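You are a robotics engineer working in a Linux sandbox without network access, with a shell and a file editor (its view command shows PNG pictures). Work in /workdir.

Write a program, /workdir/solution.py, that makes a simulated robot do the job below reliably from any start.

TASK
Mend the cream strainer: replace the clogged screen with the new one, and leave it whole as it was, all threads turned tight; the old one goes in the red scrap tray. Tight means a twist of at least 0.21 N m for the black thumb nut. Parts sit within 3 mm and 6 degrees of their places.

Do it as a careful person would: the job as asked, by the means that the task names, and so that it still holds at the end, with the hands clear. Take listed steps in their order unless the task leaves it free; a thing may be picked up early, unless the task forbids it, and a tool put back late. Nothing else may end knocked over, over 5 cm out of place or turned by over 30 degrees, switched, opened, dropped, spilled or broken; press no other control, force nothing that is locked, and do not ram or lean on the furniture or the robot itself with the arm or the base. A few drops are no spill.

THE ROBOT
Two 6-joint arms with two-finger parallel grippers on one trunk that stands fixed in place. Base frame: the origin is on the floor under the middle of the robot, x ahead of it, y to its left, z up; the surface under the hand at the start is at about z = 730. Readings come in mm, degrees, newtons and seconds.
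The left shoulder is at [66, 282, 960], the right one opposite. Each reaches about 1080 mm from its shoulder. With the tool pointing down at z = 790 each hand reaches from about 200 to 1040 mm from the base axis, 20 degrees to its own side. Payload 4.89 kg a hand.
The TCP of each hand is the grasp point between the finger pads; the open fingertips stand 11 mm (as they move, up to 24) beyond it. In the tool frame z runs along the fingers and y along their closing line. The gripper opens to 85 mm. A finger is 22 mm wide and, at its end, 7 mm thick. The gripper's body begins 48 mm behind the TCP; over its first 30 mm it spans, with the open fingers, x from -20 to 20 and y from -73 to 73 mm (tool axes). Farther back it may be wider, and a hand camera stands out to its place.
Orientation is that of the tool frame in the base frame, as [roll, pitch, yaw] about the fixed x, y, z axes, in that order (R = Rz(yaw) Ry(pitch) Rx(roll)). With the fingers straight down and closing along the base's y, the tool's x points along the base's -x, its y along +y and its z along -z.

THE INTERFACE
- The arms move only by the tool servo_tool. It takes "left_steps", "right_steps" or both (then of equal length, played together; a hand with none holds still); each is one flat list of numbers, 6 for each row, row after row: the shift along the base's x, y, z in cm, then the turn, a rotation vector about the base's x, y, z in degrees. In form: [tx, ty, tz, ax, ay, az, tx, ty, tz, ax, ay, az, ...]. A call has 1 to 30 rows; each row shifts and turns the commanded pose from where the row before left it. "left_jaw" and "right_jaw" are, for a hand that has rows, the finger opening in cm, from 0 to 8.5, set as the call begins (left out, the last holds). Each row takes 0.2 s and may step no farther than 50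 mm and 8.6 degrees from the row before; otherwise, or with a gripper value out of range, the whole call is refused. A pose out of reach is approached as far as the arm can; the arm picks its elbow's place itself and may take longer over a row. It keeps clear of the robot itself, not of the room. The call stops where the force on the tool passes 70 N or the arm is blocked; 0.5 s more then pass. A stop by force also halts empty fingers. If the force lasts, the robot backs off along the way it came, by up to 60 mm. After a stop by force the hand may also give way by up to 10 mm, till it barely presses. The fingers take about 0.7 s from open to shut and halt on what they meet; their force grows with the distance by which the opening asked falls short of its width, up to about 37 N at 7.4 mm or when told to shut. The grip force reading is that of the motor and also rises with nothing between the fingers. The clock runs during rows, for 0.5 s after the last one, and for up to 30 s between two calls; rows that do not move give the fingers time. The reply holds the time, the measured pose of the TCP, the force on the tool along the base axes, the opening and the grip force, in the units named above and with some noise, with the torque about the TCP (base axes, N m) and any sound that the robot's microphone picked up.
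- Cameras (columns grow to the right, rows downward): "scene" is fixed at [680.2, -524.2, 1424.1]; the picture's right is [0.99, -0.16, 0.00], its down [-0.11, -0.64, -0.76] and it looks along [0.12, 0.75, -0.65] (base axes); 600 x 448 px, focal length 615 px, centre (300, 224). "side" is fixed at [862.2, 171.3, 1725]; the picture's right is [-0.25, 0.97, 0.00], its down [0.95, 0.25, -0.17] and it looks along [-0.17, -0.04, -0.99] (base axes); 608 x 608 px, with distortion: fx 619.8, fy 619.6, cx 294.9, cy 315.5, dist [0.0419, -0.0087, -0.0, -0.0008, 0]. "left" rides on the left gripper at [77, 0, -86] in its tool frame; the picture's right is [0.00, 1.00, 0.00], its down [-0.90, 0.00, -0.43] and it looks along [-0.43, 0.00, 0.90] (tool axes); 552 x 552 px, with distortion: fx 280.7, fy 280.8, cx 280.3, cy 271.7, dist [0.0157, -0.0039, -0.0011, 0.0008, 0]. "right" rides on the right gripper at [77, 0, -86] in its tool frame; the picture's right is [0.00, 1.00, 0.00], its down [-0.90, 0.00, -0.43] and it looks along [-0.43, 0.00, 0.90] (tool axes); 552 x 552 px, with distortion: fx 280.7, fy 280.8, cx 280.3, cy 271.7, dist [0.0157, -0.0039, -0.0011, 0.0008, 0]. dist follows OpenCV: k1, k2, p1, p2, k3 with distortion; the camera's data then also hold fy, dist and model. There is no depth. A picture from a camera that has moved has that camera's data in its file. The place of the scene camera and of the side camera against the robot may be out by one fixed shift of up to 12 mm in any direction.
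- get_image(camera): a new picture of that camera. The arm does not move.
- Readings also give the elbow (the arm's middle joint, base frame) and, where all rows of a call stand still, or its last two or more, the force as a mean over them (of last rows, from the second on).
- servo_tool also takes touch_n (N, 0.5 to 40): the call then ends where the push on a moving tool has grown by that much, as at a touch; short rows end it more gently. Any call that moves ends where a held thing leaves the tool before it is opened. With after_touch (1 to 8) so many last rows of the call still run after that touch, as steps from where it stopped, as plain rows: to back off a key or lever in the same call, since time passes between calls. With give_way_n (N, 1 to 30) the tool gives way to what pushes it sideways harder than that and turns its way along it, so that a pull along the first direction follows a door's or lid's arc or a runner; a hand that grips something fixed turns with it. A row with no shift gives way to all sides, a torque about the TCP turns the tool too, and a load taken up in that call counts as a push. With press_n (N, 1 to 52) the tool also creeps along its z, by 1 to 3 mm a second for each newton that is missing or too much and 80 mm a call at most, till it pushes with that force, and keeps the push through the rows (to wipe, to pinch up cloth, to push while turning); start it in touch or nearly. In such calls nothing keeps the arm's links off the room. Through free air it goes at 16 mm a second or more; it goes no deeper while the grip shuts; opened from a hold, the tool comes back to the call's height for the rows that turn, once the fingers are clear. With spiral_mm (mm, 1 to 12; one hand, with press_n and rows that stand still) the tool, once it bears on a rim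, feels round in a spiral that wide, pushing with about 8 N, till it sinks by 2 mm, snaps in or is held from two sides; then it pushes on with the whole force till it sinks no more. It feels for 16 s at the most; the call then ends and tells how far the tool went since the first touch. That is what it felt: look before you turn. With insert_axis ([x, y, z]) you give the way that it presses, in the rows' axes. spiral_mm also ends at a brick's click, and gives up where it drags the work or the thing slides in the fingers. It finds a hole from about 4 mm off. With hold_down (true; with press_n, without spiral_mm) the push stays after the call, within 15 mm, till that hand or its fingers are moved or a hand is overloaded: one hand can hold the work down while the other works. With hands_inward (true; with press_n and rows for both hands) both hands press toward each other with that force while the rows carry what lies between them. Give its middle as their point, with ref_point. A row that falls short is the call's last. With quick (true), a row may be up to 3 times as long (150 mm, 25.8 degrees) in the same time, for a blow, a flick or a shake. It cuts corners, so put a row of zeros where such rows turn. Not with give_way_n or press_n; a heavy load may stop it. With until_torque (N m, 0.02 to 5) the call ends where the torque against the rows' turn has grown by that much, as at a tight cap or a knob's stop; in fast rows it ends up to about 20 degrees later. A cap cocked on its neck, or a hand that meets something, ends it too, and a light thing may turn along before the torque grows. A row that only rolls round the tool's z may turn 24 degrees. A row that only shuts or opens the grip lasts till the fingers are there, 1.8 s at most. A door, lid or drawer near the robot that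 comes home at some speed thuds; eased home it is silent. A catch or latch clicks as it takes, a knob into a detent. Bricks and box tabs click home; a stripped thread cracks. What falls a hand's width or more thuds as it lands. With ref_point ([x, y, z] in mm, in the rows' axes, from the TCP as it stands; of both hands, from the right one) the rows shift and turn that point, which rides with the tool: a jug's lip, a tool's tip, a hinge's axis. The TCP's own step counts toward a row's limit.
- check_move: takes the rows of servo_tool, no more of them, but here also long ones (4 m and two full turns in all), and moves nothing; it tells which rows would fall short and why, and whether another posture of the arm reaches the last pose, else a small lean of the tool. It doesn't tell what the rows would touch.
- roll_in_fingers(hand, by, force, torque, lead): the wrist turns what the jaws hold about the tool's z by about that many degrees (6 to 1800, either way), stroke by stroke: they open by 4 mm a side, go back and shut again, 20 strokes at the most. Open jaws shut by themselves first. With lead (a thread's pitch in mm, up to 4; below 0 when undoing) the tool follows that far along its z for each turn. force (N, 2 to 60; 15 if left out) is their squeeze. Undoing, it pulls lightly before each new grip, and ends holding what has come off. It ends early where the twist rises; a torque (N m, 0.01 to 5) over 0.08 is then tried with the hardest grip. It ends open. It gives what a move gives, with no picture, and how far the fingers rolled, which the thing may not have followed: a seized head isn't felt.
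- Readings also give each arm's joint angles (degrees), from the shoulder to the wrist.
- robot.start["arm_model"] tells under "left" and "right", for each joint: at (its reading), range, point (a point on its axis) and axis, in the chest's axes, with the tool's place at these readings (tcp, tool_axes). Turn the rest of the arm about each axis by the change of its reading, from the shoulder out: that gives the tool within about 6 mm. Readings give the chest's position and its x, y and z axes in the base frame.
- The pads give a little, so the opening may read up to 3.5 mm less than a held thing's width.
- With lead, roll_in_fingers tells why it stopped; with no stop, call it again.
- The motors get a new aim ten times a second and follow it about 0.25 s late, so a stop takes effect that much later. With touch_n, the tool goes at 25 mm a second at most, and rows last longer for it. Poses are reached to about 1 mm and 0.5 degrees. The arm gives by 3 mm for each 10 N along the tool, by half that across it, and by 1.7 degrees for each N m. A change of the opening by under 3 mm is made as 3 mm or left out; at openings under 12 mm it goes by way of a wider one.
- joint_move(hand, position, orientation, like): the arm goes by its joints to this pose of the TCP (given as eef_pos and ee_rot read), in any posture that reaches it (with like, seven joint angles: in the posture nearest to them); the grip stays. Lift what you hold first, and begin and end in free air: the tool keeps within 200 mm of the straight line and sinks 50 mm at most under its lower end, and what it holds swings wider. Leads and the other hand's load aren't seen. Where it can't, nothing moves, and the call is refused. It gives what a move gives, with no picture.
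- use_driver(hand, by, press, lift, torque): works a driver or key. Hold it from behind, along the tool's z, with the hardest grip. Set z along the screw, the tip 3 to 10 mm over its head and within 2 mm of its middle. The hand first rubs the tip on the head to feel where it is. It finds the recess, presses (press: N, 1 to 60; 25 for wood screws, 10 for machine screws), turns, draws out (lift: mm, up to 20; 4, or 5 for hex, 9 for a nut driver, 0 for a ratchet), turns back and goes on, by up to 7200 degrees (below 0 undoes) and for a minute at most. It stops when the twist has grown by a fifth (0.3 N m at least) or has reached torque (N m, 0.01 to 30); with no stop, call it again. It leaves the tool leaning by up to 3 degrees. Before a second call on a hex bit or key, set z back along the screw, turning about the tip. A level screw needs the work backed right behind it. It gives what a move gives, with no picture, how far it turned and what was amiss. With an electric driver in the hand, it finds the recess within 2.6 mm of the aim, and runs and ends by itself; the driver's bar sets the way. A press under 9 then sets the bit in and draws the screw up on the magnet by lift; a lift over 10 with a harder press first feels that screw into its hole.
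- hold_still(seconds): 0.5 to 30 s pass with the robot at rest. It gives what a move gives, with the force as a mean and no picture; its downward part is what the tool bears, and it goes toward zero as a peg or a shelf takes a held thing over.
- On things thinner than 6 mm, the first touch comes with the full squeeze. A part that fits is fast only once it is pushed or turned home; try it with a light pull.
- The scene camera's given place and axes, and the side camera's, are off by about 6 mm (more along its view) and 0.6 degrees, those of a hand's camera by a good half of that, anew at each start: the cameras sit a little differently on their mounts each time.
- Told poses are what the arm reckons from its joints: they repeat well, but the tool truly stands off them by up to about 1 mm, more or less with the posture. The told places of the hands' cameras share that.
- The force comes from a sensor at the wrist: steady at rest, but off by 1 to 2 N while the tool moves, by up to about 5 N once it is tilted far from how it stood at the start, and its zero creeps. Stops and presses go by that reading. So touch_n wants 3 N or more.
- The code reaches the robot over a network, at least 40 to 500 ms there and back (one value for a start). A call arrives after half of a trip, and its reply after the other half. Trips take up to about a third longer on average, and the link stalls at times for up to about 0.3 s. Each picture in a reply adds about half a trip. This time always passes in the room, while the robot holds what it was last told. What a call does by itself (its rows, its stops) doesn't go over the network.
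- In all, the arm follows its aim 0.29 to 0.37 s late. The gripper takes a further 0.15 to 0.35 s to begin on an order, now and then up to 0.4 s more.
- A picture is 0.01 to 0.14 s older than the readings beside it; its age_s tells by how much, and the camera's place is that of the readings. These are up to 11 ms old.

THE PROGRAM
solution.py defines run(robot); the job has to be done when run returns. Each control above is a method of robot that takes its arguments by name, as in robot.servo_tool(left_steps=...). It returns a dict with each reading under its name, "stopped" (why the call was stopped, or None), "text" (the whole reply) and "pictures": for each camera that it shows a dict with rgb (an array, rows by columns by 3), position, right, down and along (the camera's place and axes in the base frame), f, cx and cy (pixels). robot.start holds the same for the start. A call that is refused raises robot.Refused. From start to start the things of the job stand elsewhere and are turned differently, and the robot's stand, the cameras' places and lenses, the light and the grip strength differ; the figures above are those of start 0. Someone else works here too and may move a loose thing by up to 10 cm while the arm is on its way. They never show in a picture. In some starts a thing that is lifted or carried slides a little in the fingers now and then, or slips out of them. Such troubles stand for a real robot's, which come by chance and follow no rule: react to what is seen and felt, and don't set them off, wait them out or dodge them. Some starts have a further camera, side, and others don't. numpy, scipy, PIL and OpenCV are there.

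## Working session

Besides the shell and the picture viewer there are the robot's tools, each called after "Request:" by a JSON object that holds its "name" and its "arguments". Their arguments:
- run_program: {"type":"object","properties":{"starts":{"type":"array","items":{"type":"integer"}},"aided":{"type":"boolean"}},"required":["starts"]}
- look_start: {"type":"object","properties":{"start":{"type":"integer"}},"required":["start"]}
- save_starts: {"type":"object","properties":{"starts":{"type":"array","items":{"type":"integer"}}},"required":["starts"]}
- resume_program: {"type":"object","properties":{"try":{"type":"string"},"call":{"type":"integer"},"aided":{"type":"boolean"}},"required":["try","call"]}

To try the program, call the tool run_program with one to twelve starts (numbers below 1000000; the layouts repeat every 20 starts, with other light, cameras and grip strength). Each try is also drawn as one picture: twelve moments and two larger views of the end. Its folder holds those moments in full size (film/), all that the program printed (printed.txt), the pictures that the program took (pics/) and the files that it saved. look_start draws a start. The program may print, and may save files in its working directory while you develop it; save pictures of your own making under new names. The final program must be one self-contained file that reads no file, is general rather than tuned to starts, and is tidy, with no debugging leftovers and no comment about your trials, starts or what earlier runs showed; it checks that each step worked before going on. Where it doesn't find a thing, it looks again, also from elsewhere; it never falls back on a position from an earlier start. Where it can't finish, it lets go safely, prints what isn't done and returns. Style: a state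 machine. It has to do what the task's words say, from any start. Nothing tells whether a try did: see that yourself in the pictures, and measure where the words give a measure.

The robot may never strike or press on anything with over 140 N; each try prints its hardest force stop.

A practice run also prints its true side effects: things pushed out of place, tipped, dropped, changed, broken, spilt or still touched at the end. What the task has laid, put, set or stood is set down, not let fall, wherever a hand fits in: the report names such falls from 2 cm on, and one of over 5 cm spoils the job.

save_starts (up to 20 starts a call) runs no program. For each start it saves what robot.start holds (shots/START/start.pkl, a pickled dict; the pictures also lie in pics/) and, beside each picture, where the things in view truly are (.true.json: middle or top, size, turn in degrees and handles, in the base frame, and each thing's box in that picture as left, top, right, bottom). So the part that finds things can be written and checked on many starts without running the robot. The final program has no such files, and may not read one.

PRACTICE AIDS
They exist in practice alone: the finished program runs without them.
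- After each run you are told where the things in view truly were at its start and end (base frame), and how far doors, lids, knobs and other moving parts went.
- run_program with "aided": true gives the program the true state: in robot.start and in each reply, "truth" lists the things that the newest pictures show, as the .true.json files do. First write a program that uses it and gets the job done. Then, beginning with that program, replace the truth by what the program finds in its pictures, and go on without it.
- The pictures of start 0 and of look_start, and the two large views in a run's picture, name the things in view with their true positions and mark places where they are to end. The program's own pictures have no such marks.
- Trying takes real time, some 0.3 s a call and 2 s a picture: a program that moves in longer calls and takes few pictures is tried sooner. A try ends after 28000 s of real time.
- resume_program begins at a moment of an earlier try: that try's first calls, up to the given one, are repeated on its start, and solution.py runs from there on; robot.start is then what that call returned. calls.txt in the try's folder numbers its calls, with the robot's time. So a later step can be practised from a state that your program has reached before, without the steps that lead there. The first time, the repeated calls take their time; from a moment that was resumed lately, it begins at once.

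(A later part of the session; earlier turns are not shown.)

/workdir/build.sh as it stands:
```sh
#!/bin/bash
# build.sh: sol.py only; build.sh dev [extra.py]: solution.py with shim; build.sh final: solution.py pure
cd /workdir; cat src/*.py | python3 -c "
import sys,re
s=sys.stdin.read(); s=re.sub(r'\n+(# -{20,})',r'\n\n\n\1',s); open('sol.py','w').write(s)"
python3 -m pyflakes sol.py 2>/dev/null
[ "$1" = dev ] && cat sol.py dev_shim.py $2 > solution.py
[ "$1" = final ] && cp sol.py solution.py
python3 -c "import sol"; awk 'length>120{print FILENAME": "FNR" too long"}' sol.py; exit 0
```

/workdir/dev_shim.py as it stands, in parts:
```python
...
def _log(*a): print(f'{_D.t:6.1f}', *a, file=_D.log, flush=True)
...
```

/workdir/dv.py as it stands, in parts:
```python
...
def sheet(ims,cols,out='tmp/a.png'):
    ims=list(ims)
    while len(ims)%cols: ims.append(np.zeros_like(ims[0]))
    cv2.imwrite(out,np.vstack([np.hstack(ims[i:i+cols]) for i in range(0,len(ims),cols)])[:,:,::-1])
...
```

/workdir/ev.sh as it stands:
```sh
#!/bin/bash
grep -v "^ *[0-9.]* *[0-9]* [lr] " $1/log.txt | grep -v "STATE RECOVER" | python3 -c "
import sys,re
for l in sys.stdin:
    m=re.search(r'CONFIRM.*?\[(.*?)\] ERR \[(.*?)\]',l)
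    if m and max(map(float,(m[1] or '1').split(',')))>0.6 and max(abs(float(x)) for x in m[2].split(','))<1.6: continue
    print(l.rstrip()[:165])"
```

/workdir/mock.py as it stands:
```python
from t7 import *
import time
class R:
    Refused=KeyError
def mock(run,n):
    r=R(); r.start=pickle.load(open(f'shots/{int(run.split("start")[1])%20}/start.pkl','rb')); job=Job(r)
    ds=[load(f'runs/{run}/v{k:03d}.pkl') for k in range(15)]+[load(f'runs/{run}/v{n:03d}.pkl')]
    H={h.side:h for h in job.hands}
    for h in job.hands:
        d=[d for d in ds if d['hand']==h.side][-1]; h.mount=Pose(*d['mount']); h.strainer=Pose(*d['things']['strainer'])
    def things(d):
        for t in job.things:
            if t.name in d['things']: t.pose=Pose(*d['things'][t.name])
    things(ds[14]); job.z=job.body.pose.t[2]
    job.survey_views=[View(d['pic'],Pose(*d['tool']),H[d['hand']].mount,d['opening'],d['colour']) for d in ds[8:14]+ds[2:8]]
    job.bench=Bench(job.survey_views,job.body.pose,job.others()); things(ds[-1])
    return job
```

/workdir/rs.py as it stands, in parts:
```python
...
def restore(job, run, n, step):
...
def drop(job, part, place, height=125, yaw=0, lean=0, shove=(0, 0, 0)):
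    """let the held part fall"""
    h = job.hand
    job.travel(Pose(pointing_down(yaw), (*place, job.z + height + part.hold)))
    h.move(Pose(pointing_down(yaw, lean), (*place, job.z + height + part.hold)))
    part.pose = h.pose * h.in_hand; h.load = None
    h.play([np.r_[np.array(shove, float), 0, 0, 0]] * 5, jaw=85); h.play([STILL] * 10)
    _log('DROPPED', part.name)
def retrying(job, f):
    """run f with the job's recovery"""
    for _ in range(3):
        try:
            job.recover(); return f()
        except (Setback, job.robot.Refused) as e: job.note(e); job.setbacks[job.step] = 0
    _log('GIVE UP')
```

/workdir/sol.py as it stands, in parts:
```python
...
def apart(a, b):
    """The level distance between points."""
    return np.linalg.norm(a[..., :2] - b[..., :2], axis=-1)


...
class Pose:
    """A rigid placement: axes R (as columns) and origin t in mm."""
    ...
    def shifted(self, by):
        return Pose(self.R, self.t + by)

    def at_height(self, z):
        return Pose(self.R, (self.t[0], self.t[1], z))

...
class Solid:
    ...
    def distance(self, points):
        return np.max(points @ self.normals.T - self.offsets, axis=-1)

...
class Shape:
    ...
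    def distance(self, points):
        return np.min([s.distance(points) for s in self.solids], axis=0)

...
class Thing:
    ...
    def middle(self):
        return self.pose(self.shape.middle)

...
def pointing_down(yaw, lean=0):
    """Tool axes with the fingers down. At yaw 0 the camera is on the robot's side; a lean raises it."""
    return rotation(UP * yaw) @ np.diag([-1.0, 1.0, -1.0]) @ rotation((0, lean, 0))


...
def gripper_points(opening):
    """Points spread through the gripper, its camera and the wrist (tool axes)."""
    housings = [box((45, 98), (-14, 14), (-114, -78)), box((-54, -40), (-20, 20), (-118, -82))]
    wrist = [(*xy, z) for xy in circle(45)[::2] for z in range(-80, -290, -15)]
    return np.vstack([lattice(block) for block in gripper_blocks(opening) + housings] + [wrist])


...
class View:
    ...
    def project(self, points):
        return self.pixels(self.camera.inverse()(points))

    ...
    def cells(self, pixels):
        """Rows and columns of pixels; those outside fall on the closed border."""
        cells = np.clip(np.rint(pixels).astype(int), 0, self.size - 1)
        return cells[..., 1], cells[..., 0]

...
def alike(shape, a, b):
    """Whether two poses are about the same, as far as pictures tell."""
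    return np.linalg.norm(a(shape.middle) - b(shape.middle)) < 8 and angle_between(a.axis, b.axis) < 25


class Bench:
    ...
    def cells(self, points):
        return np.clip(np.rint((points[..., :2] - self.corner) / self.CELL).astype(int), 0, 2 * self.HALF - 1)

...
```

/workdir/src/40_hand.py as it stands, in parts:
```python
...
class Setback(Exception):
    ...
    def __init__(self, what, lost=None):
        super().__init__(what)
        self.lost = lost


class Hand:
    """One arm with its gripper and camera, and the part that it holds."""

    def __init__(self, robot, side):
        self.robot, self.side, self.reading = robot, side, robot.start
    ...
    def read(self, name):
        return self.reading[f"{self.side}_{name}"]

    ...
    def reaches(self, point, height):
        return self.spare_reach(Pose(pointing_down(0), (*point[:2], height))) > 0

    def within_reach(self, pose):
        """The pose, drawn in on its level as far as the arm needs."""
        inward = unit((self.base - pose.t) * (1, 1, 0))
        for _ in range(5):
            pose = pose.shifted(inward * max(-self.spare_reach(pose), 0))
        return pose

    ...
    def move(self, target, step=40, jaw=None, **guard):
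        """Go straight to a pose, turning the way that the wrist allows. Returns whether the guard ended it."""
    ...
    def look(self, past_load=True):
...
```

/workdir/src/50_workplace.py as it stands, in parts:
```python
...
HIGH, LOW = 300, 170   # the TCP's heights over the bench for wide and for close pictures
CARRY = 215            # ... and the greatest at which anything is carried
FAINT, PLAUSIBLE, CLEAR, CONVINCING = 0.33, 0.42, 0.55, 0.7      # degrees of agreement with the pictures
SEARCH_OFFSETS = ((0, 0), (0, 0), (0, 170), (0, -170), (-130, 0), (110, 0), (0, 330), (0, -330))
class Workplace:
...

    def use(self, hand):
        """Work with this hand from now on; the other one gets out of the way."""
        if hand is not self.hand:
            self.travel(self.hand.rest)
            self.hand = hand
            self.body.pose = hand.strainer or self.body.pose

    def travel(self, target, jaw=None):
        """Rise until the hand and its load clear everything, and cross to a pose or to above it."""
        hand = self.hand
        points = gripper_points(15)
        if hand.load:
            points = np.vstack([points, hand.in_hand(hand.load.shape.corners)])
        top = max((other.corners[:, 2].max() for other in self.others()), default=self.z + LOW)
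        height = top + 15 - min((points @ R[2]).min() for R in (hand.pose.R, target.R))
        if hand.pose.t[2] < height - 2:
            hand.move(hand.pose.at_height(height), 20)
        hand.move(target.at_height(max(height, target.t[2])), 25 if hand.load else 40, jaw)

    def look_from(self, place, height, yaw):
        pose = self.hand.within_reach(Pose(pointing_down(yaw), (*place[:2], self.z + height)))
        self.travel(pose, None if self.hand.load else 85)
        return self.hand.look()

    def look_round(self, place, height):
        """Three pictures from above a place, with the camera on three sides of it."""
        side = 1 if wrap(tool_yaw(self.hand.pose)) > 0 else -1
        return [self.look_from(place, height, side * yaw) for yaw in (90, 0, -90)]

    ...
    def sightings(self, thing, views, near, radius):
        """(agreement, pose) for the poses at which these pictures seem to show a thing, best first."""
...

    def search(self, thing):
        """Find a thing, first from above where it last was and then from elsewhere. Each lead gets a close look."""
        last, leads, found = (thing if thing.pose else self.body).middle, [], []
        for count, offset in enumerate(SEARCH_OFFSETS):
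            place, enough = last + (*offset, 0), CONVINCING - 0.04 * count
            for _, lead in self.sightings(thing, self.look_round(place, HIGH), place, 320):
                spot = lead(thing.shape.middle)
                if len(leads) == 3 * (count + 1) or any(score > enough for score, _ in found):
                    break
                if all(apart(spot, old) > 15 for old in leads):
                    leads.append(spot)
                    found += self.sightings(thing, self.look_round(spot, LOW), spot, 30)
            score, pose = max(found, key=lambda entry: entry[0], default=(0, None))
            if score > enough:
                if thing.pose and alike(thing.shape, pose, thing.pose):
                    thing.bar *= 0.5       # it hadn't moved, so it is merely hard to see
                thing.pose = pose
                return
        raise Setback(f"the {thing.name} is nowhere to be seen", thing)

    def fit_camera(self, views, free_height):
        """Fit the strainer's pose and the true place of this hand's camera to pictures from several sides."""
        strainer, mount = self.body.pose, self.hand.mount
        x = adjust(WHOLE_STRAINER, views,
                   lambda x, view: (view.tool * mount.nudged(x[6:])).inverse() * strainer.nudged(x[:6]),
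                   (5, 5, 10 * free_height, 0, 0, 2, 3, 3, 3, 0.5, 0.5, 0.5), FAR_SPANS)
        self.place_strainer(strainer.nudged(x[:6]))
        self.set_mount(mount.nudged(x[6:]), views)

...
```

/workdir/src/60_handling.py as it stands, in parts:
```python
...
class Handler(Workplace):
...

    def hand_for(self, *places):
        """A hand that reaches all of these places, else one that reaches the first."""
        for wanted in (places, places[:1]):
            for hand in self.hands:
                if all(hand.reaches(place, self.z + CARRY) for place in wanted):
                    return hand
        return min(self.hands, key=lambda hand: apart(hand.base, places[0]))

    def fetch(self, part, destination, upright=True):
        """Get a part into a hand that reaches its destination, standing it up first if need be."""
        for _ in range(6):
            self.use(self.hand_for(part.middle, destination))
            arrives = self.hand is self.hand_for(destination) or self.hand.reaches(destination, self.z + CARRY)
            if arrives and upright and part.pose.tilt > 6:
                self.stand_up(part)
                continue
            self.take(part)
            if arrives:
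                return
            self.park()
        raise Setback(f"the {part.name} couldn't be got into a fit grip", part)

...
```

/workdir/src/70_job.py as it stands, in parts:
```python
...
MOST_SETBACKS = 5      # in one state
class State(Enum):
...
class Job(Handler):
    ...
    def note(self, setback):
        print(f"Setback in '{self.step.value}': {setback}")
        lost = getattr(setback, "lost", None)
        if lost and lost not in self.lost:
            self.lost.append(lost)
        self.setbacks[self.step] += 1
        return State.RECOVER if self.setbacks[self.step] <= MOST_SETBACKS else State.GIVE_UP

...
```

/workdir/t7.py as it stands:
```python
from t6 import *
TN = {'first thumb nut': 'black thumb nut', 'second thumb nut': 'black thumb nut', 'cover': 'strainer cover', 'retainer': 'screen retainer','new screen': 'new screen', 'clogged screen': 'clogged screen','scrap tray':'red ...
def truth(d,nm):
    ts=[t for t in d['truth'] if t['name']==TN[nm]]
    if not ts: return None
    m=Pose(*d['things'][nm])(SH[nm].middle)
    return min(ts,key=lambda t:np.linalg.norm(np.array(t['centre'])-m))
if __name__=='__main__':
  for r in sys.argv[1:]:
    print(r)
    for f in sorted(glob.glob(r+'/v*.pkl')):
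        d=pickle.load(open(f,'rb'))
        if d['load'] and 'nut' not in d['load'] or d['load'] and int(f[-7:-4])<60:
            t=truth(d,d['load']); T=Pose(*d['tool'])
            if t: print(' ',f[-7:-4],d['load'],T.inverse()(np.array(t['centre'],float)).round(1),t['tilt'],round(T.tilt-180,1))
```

```bash
cd /workdir && ./ev.sh runs/018_start0 | head -70 | cut -c1-150
```

```text
   0.0 STATE TEST new screen
 472.9 DROPPED new screen
 485.9 PICK [3, 4, 5] new screen 0.8 [0.57, 0.49] [845.0, 59.0, 749.0] ERR [0.5, 0.6, 0.7] tilt 90/90 yaw -85.7/-86.0
 525.2 PICK [6, 7, 8] new screen 0.82 [0.37, 0.37] [845.0, 58.0, 749.0] ERR [0.3, 0.4, 0.7] tilt 90/90 yaw -85.5/-86.0
 525.2 STATE FIT_NEW_SCREEN
 525.2 GRASP new screen lean 0 w 70.0 cost 248 rights False
 570.0 DOWN [-0.1, -0.2, -0.1]
 570.0 GRASP new screen lean 30 w 37 cost 1 rights True
 576.3 SETBACK the new screen isn't where it was [0.25, 0.25] view 12 ERR [-15.0, 32.9, -0.3] tilt 90/90 yaw -65.7/-66.0
 588.0 PICK [13, 14, 15] new screen 0.9 [0.5, 0.48] [732.0, -177.0, 749.0] ERR [0.0, 0.4, -0.3] tilt 90/90 yaw 114.4/-66.0
 620.4 PICK [16, 17, 18] new screen 0.83 [0.67, 0.67] [732.0, -177.0, 749.0] ERR [-0.3, 0.2, -0.3] tilt 90/90 yaw -65.6/-66.0
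 620.4 STATE FIT_NEW_SCREEN
 629.2 GRASP new screen lean 30 w 37 cost 1 rights True
 671.7 DOWN [-1.5, 0.9, 0.4]
 685.2 PICK [22, 23, 24] new screen 0.85 [] [724.0, -146.0, 765.0] ERR [0.4, 0.1, 0.2] tilt 0/180 yaw -0.7/128.0
 717.9 SIGHT 28 new screen [0.47, 0.59, 0.73, 0.85, 0.84, 0.47, 0.48, 0.5, 0.44, 0.48, 0.49] in_hand [-0.0, 0.0, 82.0] ERR [0.5, 0.1, -0.4] tilt 0/180
 727.5 HOME new screen -0.1
 729.0 STATE TEST new screen
 759.7 DROPPED new screen
 772.8 PICK [32, 33, 34] new screen 0.79 [0.61, 0.57] [569.0, 77.0, 749.0] ERR [0.1, 0.1, 0.7] tilt 90/89 yaw -106.5/-106.0
 811.1 PICK [35, 36, 37] new screen 0.88 [0.4, 0.4] [569.0, 77.0, 749.0] ERR [0.3, 0.5, 0.7] tilt 90/89 yaw 73.3/-106.0
 811.1 STATE FIT_NEW_SCREEN
 811.1 GRASP new screen lean 30 w 37 cost 16 rights True
 853.8 DOWN [0.5, -0.3, -0.1]
 866.3 PICK [41, 42, 43] new screen 0.85 [] [683.0, -157.0, 765.0] ERR [-0.1, 0.4, 0.2] tilt 0/0 yaw -0.4/-146.0
 892.6 SIGHT 47 new screen [0.42, 0.6, 0.66, 0.84, 0.85, 0.56, 0.52, 0.56, 0.55, 0.52, 0.47] in_hand [-1.0, 0.0, 81.3] ERR [-0.0, -0.6, 0.1] tilt 0/0 
 900.9 HOME new screen -0.1
 902.4 STATE TEST new screen
 932.0 DROPPED new screen
 945.0 PICK [51, 52, 53] new screen 0.75 [0.52, 0.52] [816.0, 420.0, 749.0] ERR [-1.4, 0.6, -0.3] tilt 90/90 yaw 175.3/175.0
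 984.7 PICK [54, 55, 56] new screen 0.88 [0.48, 0.47] [816.0, 419.0, 749.0] ERR [-0.5, 0.1, -0.3] tilt 90/90 yaw 175.1/175.0
 984.7 STATE FIT_NEW_SCREEN
 984.7 GRASP new screen lean 30 w 37 cost 2 rights True
1024.5 DOWN [-0.8, 0.5, 0.1]
1037.1 PICK [60, 61, 62] new screen 0.81 [] [683.0, -158.0, 765.0] ERR [0.4, 0.6, 0.2] tilt 0/180 yaw -0.6/-165.0
1062.3 SIGHT 66 new screen [0.42, 0.61, 0.65, 0.85, 0.84, 0.54, 0.52, 0.52, 0.54, 0.52, 0.45] in_hand [-0.1, 0.0, 82.0] ERR [-0.3, -0.0, -0.1] tilt 0/
1071.9 HOME new screen 0.1
1073.4 STATE TEST new screen
1104.2 DROPPED new screen
1117.1 PICK [70, 71, 72] new screen 0.48 [0.33] [1019.0, 112.0, 749.0] ERR [349.5, 151.1, 729.7] tilt 90/90 yaw -177.4/-9.0
1158.0 PICK [73, 74, 75] new screen 0.45 [0.36, 0.36] [1028.0, 111.0, 749.0] ERR [359.3, 150.0, 729.7] tilt 90/90 yaw -175.2/-9.0
1173.0 PICK [76, 77, 78] new screen 0.35 [0.34] [746.0, 66.0, 827.0] ERR [77.1, 105.3, 807.7] tilt 90/90 yaw -5.4/-9.0
1189.4 PICK [79, 80, 81] new screen 0.45 [0.36] [1019.0, 112.0, 749.0] ERR [349.8, 151.3, 729.7] tilt 90/90 yaw 2.7/-9.0
1229.2 PICK [82, 83, 84] new screen 0.5 [0.45, 0.43] [997.0, 363.0, 749.0] ERR [327.6, 401.7, 729.7] tilt 90/90 yaw -171.3/-9.0
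1270.6 PICK [85, 86, 87] new screen 0.43 [0.4, 0.38] [1006.0, 382.0, 749.0] ERR [336.9, 421.3, 729.7] tilt 90/90 yaw -81.8/-9.0
1276.3 SETBACK the left hand fell short of its aim [0.24, 0.35] view 87 None
1287.1 PICK [88, 89, 90] new screen 0.47 [0.36, 0.33] [1019.0, 112.0, 749.0] ERR [349.7, 151.2, 729.7] tilt 90/90 yaw 3.1/-9.0
1321.0 PICK [91, 92, 93] new screen 0.42 [0.37, 0.37] [1025.0, 113.0, 749.0] ERR [356.1, 151.8, 729.7] tilt 90/90 yaw -0.2/-9.0
1335.3 PICK [94, 95, 96] new screen 0.33 [] [749.0, 92.0, 827.0] ERR [80.0, 131.0, 807.7] tilt 90/90 yaw 173.2/-9.0
1352.8 PICK [97, 98, 99] new screen 0.34 [] [746.0, 66.0, 827.0] ERR [77.3, 105.1, 807.7] tilt 90/90 yaw -5.8/-9.0
1370.4 PICK [100, 101, 102] new screen 0.44 [0.34] [1019.0, 112.0, 749.0] ERR [350.0, 151.3, 729.7] tilt 90/90 yaw 1.9/-9.0
1405.0 PICK [103, 104, 105] new screen 0.51 [0.5, 0.5] [1009.0, 264.0, 749.0] ERR [340.3, 303.3, 729.7] tilt 90/90 yaw 8.9/-9.0
1441.0 PICK [106, 107, 108] new screen 0.43 [] [1009.0, 262.0, 749.0] ERR [340.1, 301.2, 729.7] tilt 90/90 yaw 7.6/-9.0
1454.5 PICK [109, 110, 111] new screen 0.43 [0.41, 0.39] [1006.0, 382.0, 749.0] ERR [337.1, 420.8, 729.7] tilt 90/90 yaw -81.8/-9.0
1471.2 PICK [112, 113, 114] new screen 0.5 [0.42, 0.41] [807.0, 70.0, 749.0] ERR [138.3, 108.5, 729.7] tilt 90/90 yaw -179.0/-9.0
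1508.7 PICK [115, 116, 117] new screen 0.37 [] [761.0, 93.0, 827.0] ERR [92.5, 132.1, 807.7] tilt 90/90 yaw 90.2/-9.0
1527.1 PICK [118, 119, 120] new screen 0.33 [] [730.0, 60.0, 827.0] ERR [61.3, 99.0, 807.7] tilt 90/90 yaw -104.5/-9.0
1544.3 PICK [121, 122, 123] new screen none 0.32
1563.5 PICK [124, 125, 126] new screen 0.37 [] [731.0, 122.0, 827.0] ERR [62.4, 161.2, 807.7] tilt 90/90 yaw 11.8/-9.0
1600.9 PICK [127, 128, 129] new screen 0.33 [] [747.0, 141.0, 830.0] ERR [77.7, 180.1, 810.5] tilt 96/90 yaw -179.8/-9.0
1618.2 PICK [130, 131, 132] new screen 0.47 [0.47, 0.44] [1011.0, 184.0, 749.0] ERR [342.3, 223.5, 729.7] tilt 90/90 yaw 7.8/-9.0
1655.8 PICK [133, 134, 135] new screen 0.43 [0.35, 0.35] [1019.0, 185.0, 749.0] ERR [350.2, 223.6, 729.7] tilt 90/90 yaw -172.1/-9.0
1671.8 PICK [136, 137, 138] new screen none 0.29
1685.9 PICK [139, 140, 141] new screen 0.47 [0.44, 0.44] [714.0, 109.0, 827.0] ERR [45.4, 147.9, 807.7] tilt 90/90 yaw -93.7/-9.0
1724.7 PICK [142, 143, 144] new screen 0.34 [] [753.0, 67.0, 827.0] ERR [84.3, 106.0, 807.7] tilt 90/90 yaw -168.3/-9.0
1741.9 PICK [145, 146, 147] new screen 0.38 [0.34] [739.0, 111.0, 827.0] ERR [69.8, 149.7, 807.7] tilt 90/90 yaw 91.1/-9.0
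1758.7 PICK [148, 149, 150] new screen 0.36 [] [749.0, 90.0, 827.0] ERR [79.9, 129.5, 807.7] tilt 90/90 yaw 173.4/-9.0
1775.0 PICK [151, 152, 153] new screen 0.36 [] [741.0, 90.0, 827.0] ERR [72.3, 129.0, 807.7] tilt 90/90 yaw -10.3/-9.0
1794.4 PICK [154, 155, 156] new screen 0.54 [0.53, 0.53] [754.0, 117.0, 827.0] ERR [84.5, 156.0, 807.7] tilt 90/90 yaw 163.4/-9.0
1794.4 STATE FIT_NEW_SCREEN
```

View /workdir/runs/018_start0/film.png

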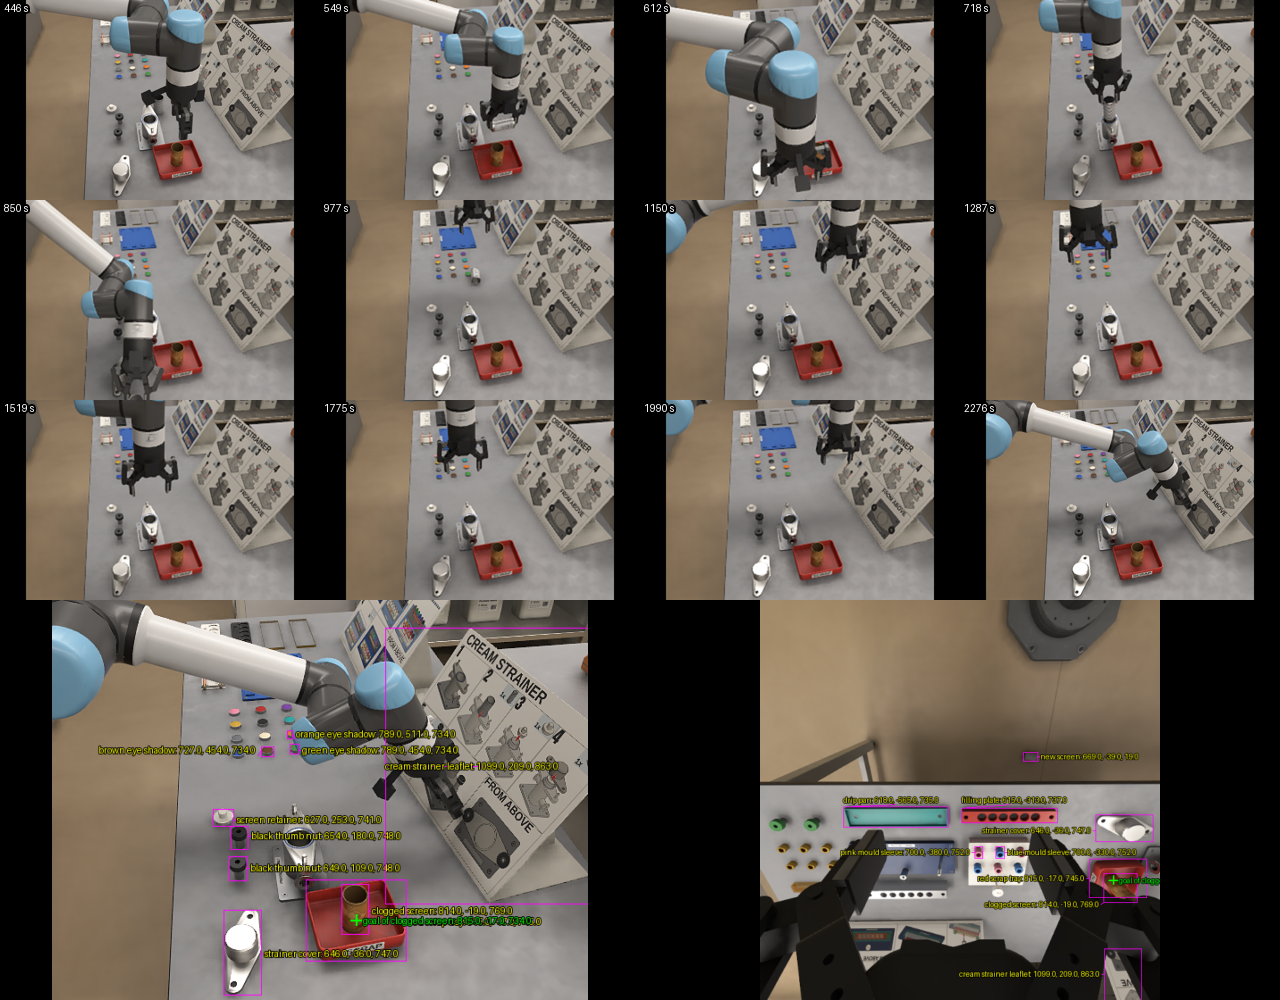

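```bash
cd /workdir; cat > t19.py <<'E'
from mock import *
ims=[]
for run in sys.argv[1:]:
    job=mock(run,14); b=job.bench
    v=job.survey_views[1]; im=v.rgb[v.cells(v.project(b.grid))].astype('uint8')
    v=job.survey_views[0]; im2=v.rgb[v.cells(v.project(b.grid))].astype('uint8'); o=v.open[v.cells(v.project(b.grid))]==0
    im=np.where((job.survey_views[1].open[job.survey_views[1].cells(job.survey_views[1].project(b.grid))]>0)[...,None],im,im2).copy()
    cs,_=cv2.findContours((b.room>0).astype('uint8'),cv2.RETR_LIST,cv2.CHAIN_APPROX_SIMPLE); cv2.drawContours(im,cs,-1,(0,255,0),1)
    ims.append(im[::-1,::-1])
sheet(ims,4)
E
python3 t19.py 010_start0 010_start1 010_start2 010_start12 015_start6 015_start7 015_start8 009_start3; grep -h "PICK.*\(retainer\|nut\|cover\)" runs/01[23]*/log.txt | cut -c1-120
```

```text
1083.0 PICK [78, 79, 80] retainer [0.79, 0.68, 0.62, 0.62, 0.57] [629.2, 277.3, 743.9] ERR [0.2, -0.7, 0.9] tilt 134/131
1111.4 PICK [81, 82, 83] retainer [0.77, 0.77, 0.57, 0.54, 0.5] [629.4, 277.0, 743.9] ERR [0.4, -1.0, 0.9] tilt 134/131 
1155.0 PICK [87, 88, 89] retainer [0.87, 0.75, 0.65, 0.57, 0.55] [630.9, 281.3, 741.7] ERR [-0.1, 0.3, 0.7] tilt 0/0 yaw
1233.3 PICK [96, 97, 98] second thumb nut [0.91, 0.64, 0.57, 0.57, 0.43] [758.6, 200.7, 742.0] ERR [-0.4, 0.7, -0.0] til
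1252.5 PICK [99, 100, 101] second thumb nut [0.88, 0.45, 0.38, 0.37, 0.37] [759.0, 200.2, 741.9] ERR [-0.0, 0.2, -0.1] t
1278.3 PICK [104, 105, 106] second thumb nut [0.81, 0.55, 0.49, 0.46, 0.46] [758.6, 200.1, 742.0] ERR [-0.4, 0.1, -0.0] 
1295.8 PICK [107, 108, 109] second thumb nut [0.89, 0.38, 0.37, 0.36, 0.35] [758.7, 200.0, 742.1] ERR [-0.3, 0.0, 0.1] t
1325.0 PICK [112, 113, 114] second thumb nut [0.84, 0.5, 0.49, 0.48, 0.47] [758.6, 200.0, 742.0] ERR [-0.4, 0.0, -0.0] t
1341.0 PICK [115, 116, 117] second thumb nut [0.88, 0.4, 0.37, 0.37, 0.36] [758.3, 199.9, 742.4] ERR [-0.7, -0.1, 0.4] t
1368.2 PICK [120, 121, 122] second thumb nut [0.81, 0.48, 0.47, 0.46, 0.44] [758.5, 200.1, 742.0] ERR [-0.5, 0.1, -0.0] 
1383.7 PICK [123, 124, 125] second thumb nut [0.89, 0.36, 0.34, 0.32, 0.29] [758.5, 200.0, 742.4] ERR [-0.5, -0.0, 0.4] 
1410.0 PICK [128, 129, 130] second thumb nut [0.84, 0.58, 0.52, 0.47, 0.46] [758.4, 200.1, 742.1] ERR [-0.6, 0.1, 0.1] t
1426.5 PICK [131, 132, 133] second thumb nut [0.88, 0.43, 0.38, 0.37, 0.35] [758.6, 200.1, 742.2] ERR [-0.4, 0.1, 0.2] t
1453.3 PICK [136, 137, 138] second thumb nut [0.84, 0.52, 0.46, 0.46, 0.44] [758.6, 200.1, 742.0] ERR [-0.4, 0.1, 0.0] t
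1469.8 PICK [139, 140, 141] second thumb nut [0.88, 0.38, 0.37, 0.33, 0.32] [758.5, 199.8, 742.2] ERR [-0.5, -0.2, 0.2] 
 491.3 PICK [3, 4, 5] second thumb nut 0.89 [0.53, 0.51] [679.0, 216.0, 748.0] 
 509.5 PICK [6, 7, 8] second thumb nut 0.87 [] [679.0, 215.0, 748.0] 
 570.4 PICK [12, 13, 14] second thumb nut 0.83 [0.45] [606.0, 174.0, 742.0] ERR [-0.4, 0.0, 0.0] tilt 77/77 yaw -7.5/160
 623.6 PICK [18, 19, 20] second thumb nut 0.93 [] [652.0, 179.0, 748.0] ERR [-0.6, 0.3, 0.2] tilt 0/0 yaw 0.1/144.0
 983.9 PICK [63, 64, 65] cover 0.92 [0.47] [655.0, -91.0, 747.0] ERR [-0.1, 0.3, 0.2] tilt 0/0 yaw 177.8/-2.0
1024.1 PICK [66, 67, 68] cover 0.9 [] [655.0, -91.0, 747.0] ERR [-0.2, 0.2, 0.2] tilt 0/0 yaw 177.9/-2.0
1112.3 PICK [75, 76, 77] first thumb nut 0.93 [0.45] [620.0, 100.0, 748.0] ERR [0.6, 0.5, 0.2] tilt 180/180 yaw 0.2/-139
1131.9 PICK [78, 79, 80] first thumb nut 0.84 [] [619.0, 99.0, 748.0] ERR [0.4, 0.3, 0.2] tilt 180/180 yaw 0.8/-139.0
1188.3 PICK [84, 85, 86] first thumb nut 0.85 [] [644.0, 98.0, 742.0] ERR [0.4, -0.4, 0.0] tilt 77/77 yaw 150.3/-43.0
1297.9 PICK [93, 94, 95] first thumb nut 0.94 [] [646.0, 99.0, 748.0] ERR [-0.2, 0.1, 0.2] tilt 0/0 yaw -0.8/-75.0
```

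View /workdir/tmp/a.png

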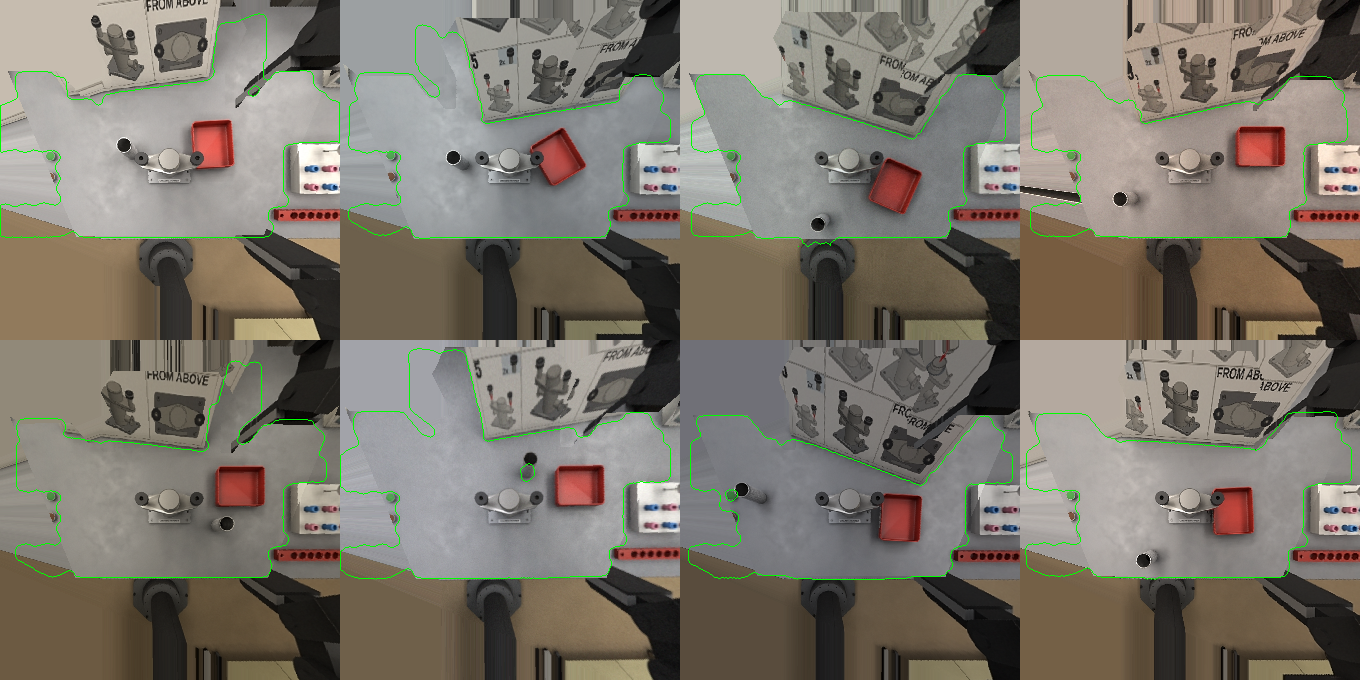

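```bash
cd /workdir && grep -B5 "SETBACK the left" runs/018_start0/log.txt | cut -c1-200 | head -30;  awk '$1>525 && $1<577' runs/018_start0/log.txt | cut -c1-180 | tail -12
```

```text
1262.3   281 l 8 [250.2, 79.5, -72.6, -0.1, -0.0, -0.0] {'left_jaw': 8.5} -> [951.3, 366.1, 956.1] [-179.7, 0.0, -90.0] F [0.7, -0.2, 0.6] Mz -0.01 o 85.2 j7 84.8  
1266.4   283 l 13 [1.1, -0.7, 0.8, 0.2, 0.2, -90.0] {'left_jaw': 8.5} -> [950.4, 365.6, 957.9] [-179.9, 0.2, -180.0] F [0.7, -0.3, 0.5] Mz -0.01 o 85.2 j7 -5.2  
1270.6   285 l 13 [2.0, -0.2, -1.0, 0.2, 0.1, -90.0] {'left_jaw': 8.5} -> [952.6, 365.0, 956.7] [179.2, 0.0, 90.2] F [0.6, -0.4, 0.1] Mz -0.03 o 85.2 j7 -94.9  
1270.6 PICK [85, 86, 87] new screen 0.43 [0.4, 0.38] [1006.0, 382.0, 749.0] ERR [336.9, 421.3, 729.7] tilt 90/90 yaw -81.8/-9.0
1276.3   287 l 4 [-10.9, -93.7, 0.4, -0.0, 0.8, -0.2] {'left_jaw': 8.5} -> [939.8, 282.5, 956.6] [-179.9, -0.2, 90.2] F [0.4, -0.4, 0.7] Mz 0.0 o 85.2 j7 -89.5  
1276.3 SETBACK the left hand fell short of its aim [0.24, 0.35] view 87 None
 548.7   36 l 17 [0.0, 0.0, 65.5, 0.0, 0.0, 0.0] {'touch_n': 12} -> [844.6, 58.4, 823.6] [-179.9, 0.3, 94.0] F [0.6, 0.4, -0.7] Mz 0.01 o 69.6 j7 -70.3  
 558.0   37 l 4 [0.0, 0.0, 46.8, 0.0, 0.0, 0.0]  -> [844.9, 58.7, 870.9] [-179.9, 0.3, 94.0] F [0.1, 0.4, -1.1] Mz -0.03 o 69.6 j7 -70.3  
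 561.1   38 l 11 [-127.6, -203.1, -0.5, 0.0, -0.1, 20.0]  -> [717.2, -144.8, 869.5] [180.0, 0.2, 114.2] F [0.1, 0.0, -0.5] Mz 0.0 o 69.6 j7 -34.1  
 566.4   39 l 22 [0.1, 0.4, -107.2, -0.1, -0.0, -0.2] {'touch_n': 5} -> [716.8, -144.5, 761.9] [180.0, 0.2, 114.2] F [0.7, -0.1, -0.2] Mz -0.01 o 69.6 j7 -34.1  
 568.5   40 l 10 [0.0, 0.0, -15.0, 0.0, 0.0, 0.0] {'touch_n': 5} -> [717.1, -144.6, 757.2] [180.0, 0.3, 114.2] F [0.1, 0.3, 0.6] Mz -0.03 o 69.6 j7 -34.1 row 7 (left hand): the for
 570.0   41 l 1 [0.0, 0.0, 0.0, 0.0, 0.0, 0.0] {'left_jaw': 8.059999999999999} -> [717.2, -144.6, 757.2] [180.0, 0.2, 114.2] F [0.2, 0.1, 0.0] Mz -0.02 o 80.9 j7 -34.1  
 570.0 DOWN [-0.1, -0.2, -0.1]
 570.0 GRASP new screen lean 30 w 37 cost 1 rights True
 572.8   42 l 7 [0.0, 0.0, 112.5, 0.0, 0.0, 0.0]  -> [716.9, -144.8, 870.2] [180.0, 0.2, 114.2] F [0.5, -0.2, -0.2] Mz -0.02 o 80.9 j7 -34.1  
 576.3   43 l 13 [7.3, 3.9, -0.5, 25.5, -9.6, -89.9] {'left_jaw': 4.8} -> [723.5, -141.1, 870.6] [-179.7, -30.3, 24.0] F [-0.7, 0.5, 0.4] Mz -0.06 o 47.5 j7 -120.8  
 576.3 SETBACK the new screen isn't where it was [0.25, 0.25] view 12 ERR [-15.0, 32.9, -0.3] tilt 90/90 yaw -65.7/-66.0
 576.3 STATE RECOVER
```

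```bash
cd /workdir && python3 - <<'E'
p='src/40_hand.py'; s=open(p).read()
s=s.replace('''        self.lost = lost

''','''        self.lost = lost


class Missing(Setback):
    """A thing wasn't found from anywhere, so the job can't go on."""

''',1)
open(p,'w').write(s)
p='src/50_workplace.py'; s=open(p).read()
s=s.replace('''            hand.move(hand.pose.at_height(height), 20)
        hand.move(target.at_height(max(height, target.t[2])), 25 if hand.load else 40, jaw)
''','''            hand.move(hand.within_reach(hand.pose.at_height(height)), 20)
        hand.move(hand.within_reach(target.at_height(max(height, target.t[2]))), 25 if hand.load else 40, jaw)
''')
s=s.replace('''        pose = self.hand.within_reach(Pose(pointing_down(yaw), (*place[:2], self.z + height)))
        self.travel(pose, None if self.hand.load else 85)
''','''        """A picture from above a place, or from as near to that as the hand has room."""
        pose = Pose(pointing_down(yaw), (*place[:2], self.z + height))
        for _ in range(20):
            if self.bench and self.bench.distance(pose(gripper_points(85))).min() < 10:
                pose = pose.shifted(0.1 * (self.body.middle - pose.t) * (1, 1, 0))
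        self.travel(pose, None if self.hand.load else 85)
''')
s=s.replace('''    def use(self, hand):''','''    def hand_for(self, *places):
        """A hand that reaches all of these places, else one that reaches the first."""
        for wanted in (places, places[:1]):
            for hand in self.hands:
                if all(hand.reaches(place, self.z + CARRY) for place in wanted):
                    return hand
        return min(self.hands, key=lambda hand: apart(hand.base, places[0]))

    def use(self, hand):''')
old=s[s.index('    def search(self, thing):'):s.index('    def fit_camera')]
new='''    def look_for(self, thing, place, height, radius):
        if not self.hand.load:
            self.use(self.hand_for(place))
        return self.sightings(thing, self.look_round(place, height), place, radius)

    def search(self, thing):
        """Find a thing, first from above where it last was and then from elsewhere. Each lead gets a close look."""
        last, leads, found = (thing if thing.pose else self.body).middle, [], []
        for count, offset in enumerate(SEARCH_OFFSETS):
            enough = CONVINCING if count == 0 else CLEAR + 0.05
            for _, lead in self.look_for(thing, last + (*offset, 0), HIGH, 320):
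                spot = lead(thing.shape.middle)
                if len(leads) == 3 * (count + 1) or any(score > enough for score, _ in found):
                    break
                if all(apart(spot, old) > 15 for old in leads):
                    leads.append(spot)
                    found += self.look_for(thing, spot, LOW, 30)
            score, pose = max(found, key=lambda entry: entry[0], default=(0, None))
            if score > enough:
                if thing.pose and alike(thing.shape, pose, thing.pose):
                    thing.bar *= 0.5       # it hadn't moved, so it is merely hard to see
                thing.pose = pose
                return
        raise Missing(f"the {thing.name} is nowhere to be seen")

'''
s=s.replace(old,new)
open(p,'w').write(s)
p='src/60_handling.py'; s=open(p).read()
old=s[s.index('    def hand_for(self'):s.index('    def fetch(self')]
s=s.replace(old,'')
open(p,'w').write(s)
p='src/70_job.py'; s=open(p).read()
s=s.replace('''        return State.RECOVER if self.setbacks[self.step] <= MOST_SETBACKS else State.GIVE_UP''','''        hopeless = isinstance(setback, Missing) or self.setbacks[self.step] > MOST_SETBACKS
        return State.GIVE_UP if hopeless else State.RECOVER''')
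open(p,'w').write(s)
E
./build.sh; grep -B3 -A3 "STATE SCRAP" runs/010_start0/log.txt | cut -c1-130;  grep -B3 -A2 "STATE FIT_NEW" runs/010_start0/log.txt | cut -c1-130; sed -n 160,166p runs/010_start0/calls.txt; sed -n 191,193p runs/010_start0/calls.txt
```

```text
 405.4   167 l 10 [0.0, 0.0, -15.0, 0.0, 0.0, 0.0] {'touch_n': 5} -> [627.5, 251.3, 768.8] [-179.8, 0.2, -75.5] F [0.3, 0.0, 0.6] 
 406.9   168 l 1 [0.0, 0.0, 0.0, 0.0, 0.0, 0.0] {'left_jaw': 3.0100000000000002} -> [627.5, 251.3, 768.8] [-179.8, 0.2, -75.5] F [
 406.9 DOWN [0.5, 0.1, 0.3]
 406.9 STATE SCRAP_OLD_SCREEN
 409.1   169 l 6 [0.0, 0.0, 98.8, 0.0, 0.0, 0.0]  -> [627.1, 251.2, 867.7] [-179.8, 0.2, -75.5] F [0.4, 0.0, 0.2] Mz 0.0 o 30.5 j7
 411.2   170 l 6 [122.9, -146.3, -0.1, -0.2, 0.2, -14.5] {'left_jaw': 5.1} -> [750.2, 104.2, 867.5] [180.0, 0.3, -89.7] F [0.1, 0.
 412.7   171 l 3 [-0.2, 0.7, -16.6, -0.3, -0.0, -0.3]  -> [750.2, 104.9, 851.6] [-180.0, -0.2, -90.2] F [0.4, 0.0, 0.4] Mz -0.01 o
 446.3   191 l 13 [-0.2, -0.3, 32.7, -0.0, -0.1, -89.8] {'left_jaw': 8.5} -> [814.3, -18.7, 899.9] [-179.8, 0.0, -180.0] F [0.3, 0
 446.3 CONFIRM 32 scrap tray [0.8, 0.8] ERR [-1.2, -1.7, 0.2] tilt 0/0 yaw 3.8/4.0
 446.3 CONFIRM 32 clogged screen [0.94, 0.94] ERR [0.5, 0.4, 0.2] tilt 0/0 yaw 90.2/-90.0
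 446.3 STATE FIT_NEW_SCREEN
 449.4   193 l 7 [-17.4, 235.3, -32.4, 0.2, 0.1, 30.0] {'left_jaw': 5.1} -> [796.5, 216.2, 867.9] [-179.8, -0.2, -149.6] F [0.2, 0
 449.4 CONFIRM 33 new screen [0.87, 0.87] ERR [-0.4, -0.3, 0.2] tilt 0/0 yaw -0.1/-70.0
160 392.0 s servo_tool
161 392.3 s get_image
162 394.4 s servo_tool
163 395.8 s servo_tool
164 398.6 s servo_tool
165 400.7 s servo_tool
166 403.4 s servo_tool
191 446.3 s servo_tool
192 446.6 s get_image
193 449.4 s servo_tool
```

```bash
cd /workdir && cat > x3.py <<'E'
START = 0
def DEV(job):
    restore(job, '010_start0', 26, State.SCRAP_OLD_SCREEN)
    part = job.old_screen; S = job.body.middle[:2]
    for k, (place, lean, h) in enumerate(((S + (30, -55), 0, 113), (S + (50, -85), 0, 113), (S + (0, -230), 10, 80))):
        _log('STATE TEST', part.name)
        retrying(job, lambda: job.fetch(part, job.body.middle, upright=False))
        if not job.hand.load: continue
        drop(job, part, place, height=h, lean=lean)
        job.lost = [part]
        if k == 1: job.tray.pose = job.tray.pose.shifted((20, -70, 0))
        retrying(job, job.scrap_old_screen)
E
./build.sh dev "rs.py x3.py"
```

```text
(no output)
```

Request:
{"name": "resume_program", "arguments": {"try": "010_start0", "call": 168, "aided": true}}

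```text
start 0: the program ran to its end; ended at 1110 s after 259 calls; force stops 0; side effects: cs clogged was dropped, not set down; picture: runs/019_start0/film.png
truly, at the start (base frame, mm): new screen middle [797.0, 216.0, 765.0], turned -70.0 degrees; strainer cover middle [750.0, 105.0, 825.0], turned -90.0 degrees; black thumb nut middle [750.0, 163.0, 832.0], turned -90.0 degrees; black thumb nut middle [750.0, 47.0, 832.0], turned -90.0 degrees; scrap top [815.0, -17.0, 734.0], turned 4.0 degrees; pink mould sleeve middle [700.0, -280.0, 752.0], turned -90.0 degrees; blue mould sleeve middle [750.0, -280.0, 752.0], turned -90.0 degrees; filling plate middle [615.0, -313.0, 737.0], turned -90.0 degrees; blue mould sleeve middle [700.0, -330.0, 752.0], turned -90.0 degrees; dial thermometer middle [799.0, -331.0, 763.0], turned -90.0 degrees; pink mould sleeve middle [750.0, -330.0, 752.0], turned -90.0 degrees; red scrap tray middle [815.0, -17.0, 745.0], turned 4.0 degrees; blue eye shadow middle [665.0, 454.0, 734.0], turned -90.0 degrees; sleeve rack middle [750.0, -330.0, 741.0], turned -90.0 degrees; brown eye shadow middle [727.0, 454.0, 734.0], turned -90.0 degrees; pink mould sleeve middle [700.0, -380.0, 752.0], turned -90.0 degrees
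truly, at the end (base frame, mm): new screen middle [797.0, 216.0, 765.0], turned -70.0 degrees; screen retainer middle [627.0, 253.0, 741.0], turned -75.0 degrees; strainer cover middle [646.0, -36.0, 747.0], turned -105.0 degrees; black thumb nut middle [646.0, 108.0, 748.0], turned 175.0 degrees; black thumb nut middle [654.0, 180.0, 748.0], turned -110.0 degrees; clogged screen middle [813.0, -13.0, 753.0], turned -28.0 degrees; scrap top [817.0, -16.0, 734.0], turned 5.0 degrees; red scrap tray middle [817.0, -16.0, 745.0], turned 5.0 degrees; blue mould sleeve middle [750.0, -280.0, 752.0], turned -90.0 degrees; pink mould sleeve middle [700.0, -280.0, 752.0], turned -90.0 degrees; dial thermometer middle [799.0, -331.0, 763.0], turned -90.0 degrees; pink mould sleeve middle [750.0, -330.0, 752.0], turned -90.0 degrees; cream strainer leaflet middle [1091.0, 208.0, 863.0], turned -82.0 degrees; sleeve rack middle [750.0, -330.0, 741.0], turned -90.0 degrees; blue mould sleeve middle [700.0, -330.0, 752.0], turned -90.0 degrees; filling plate middle [615.0, -313.0, 737.0], turned -90.0 degrees
Setback in 'put the clogged screen in the scrap tray': the fingers didn't close on the clogged screen
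Setback in 'put the clogged screen in the scrap tray': the fingers didn't close on the clogged screen
Setback in 'put the clogged screen in the scrap tray': the fingers didn't close on the clogged screen
Setback in 'put the clogged screen in the scrap tray': the scrap tray isn't where it was
Setback in 'put the clogged screen in the scrap tray': the clogged screen isn't where it was
sim 1108.9 real 1015 pics 90
```

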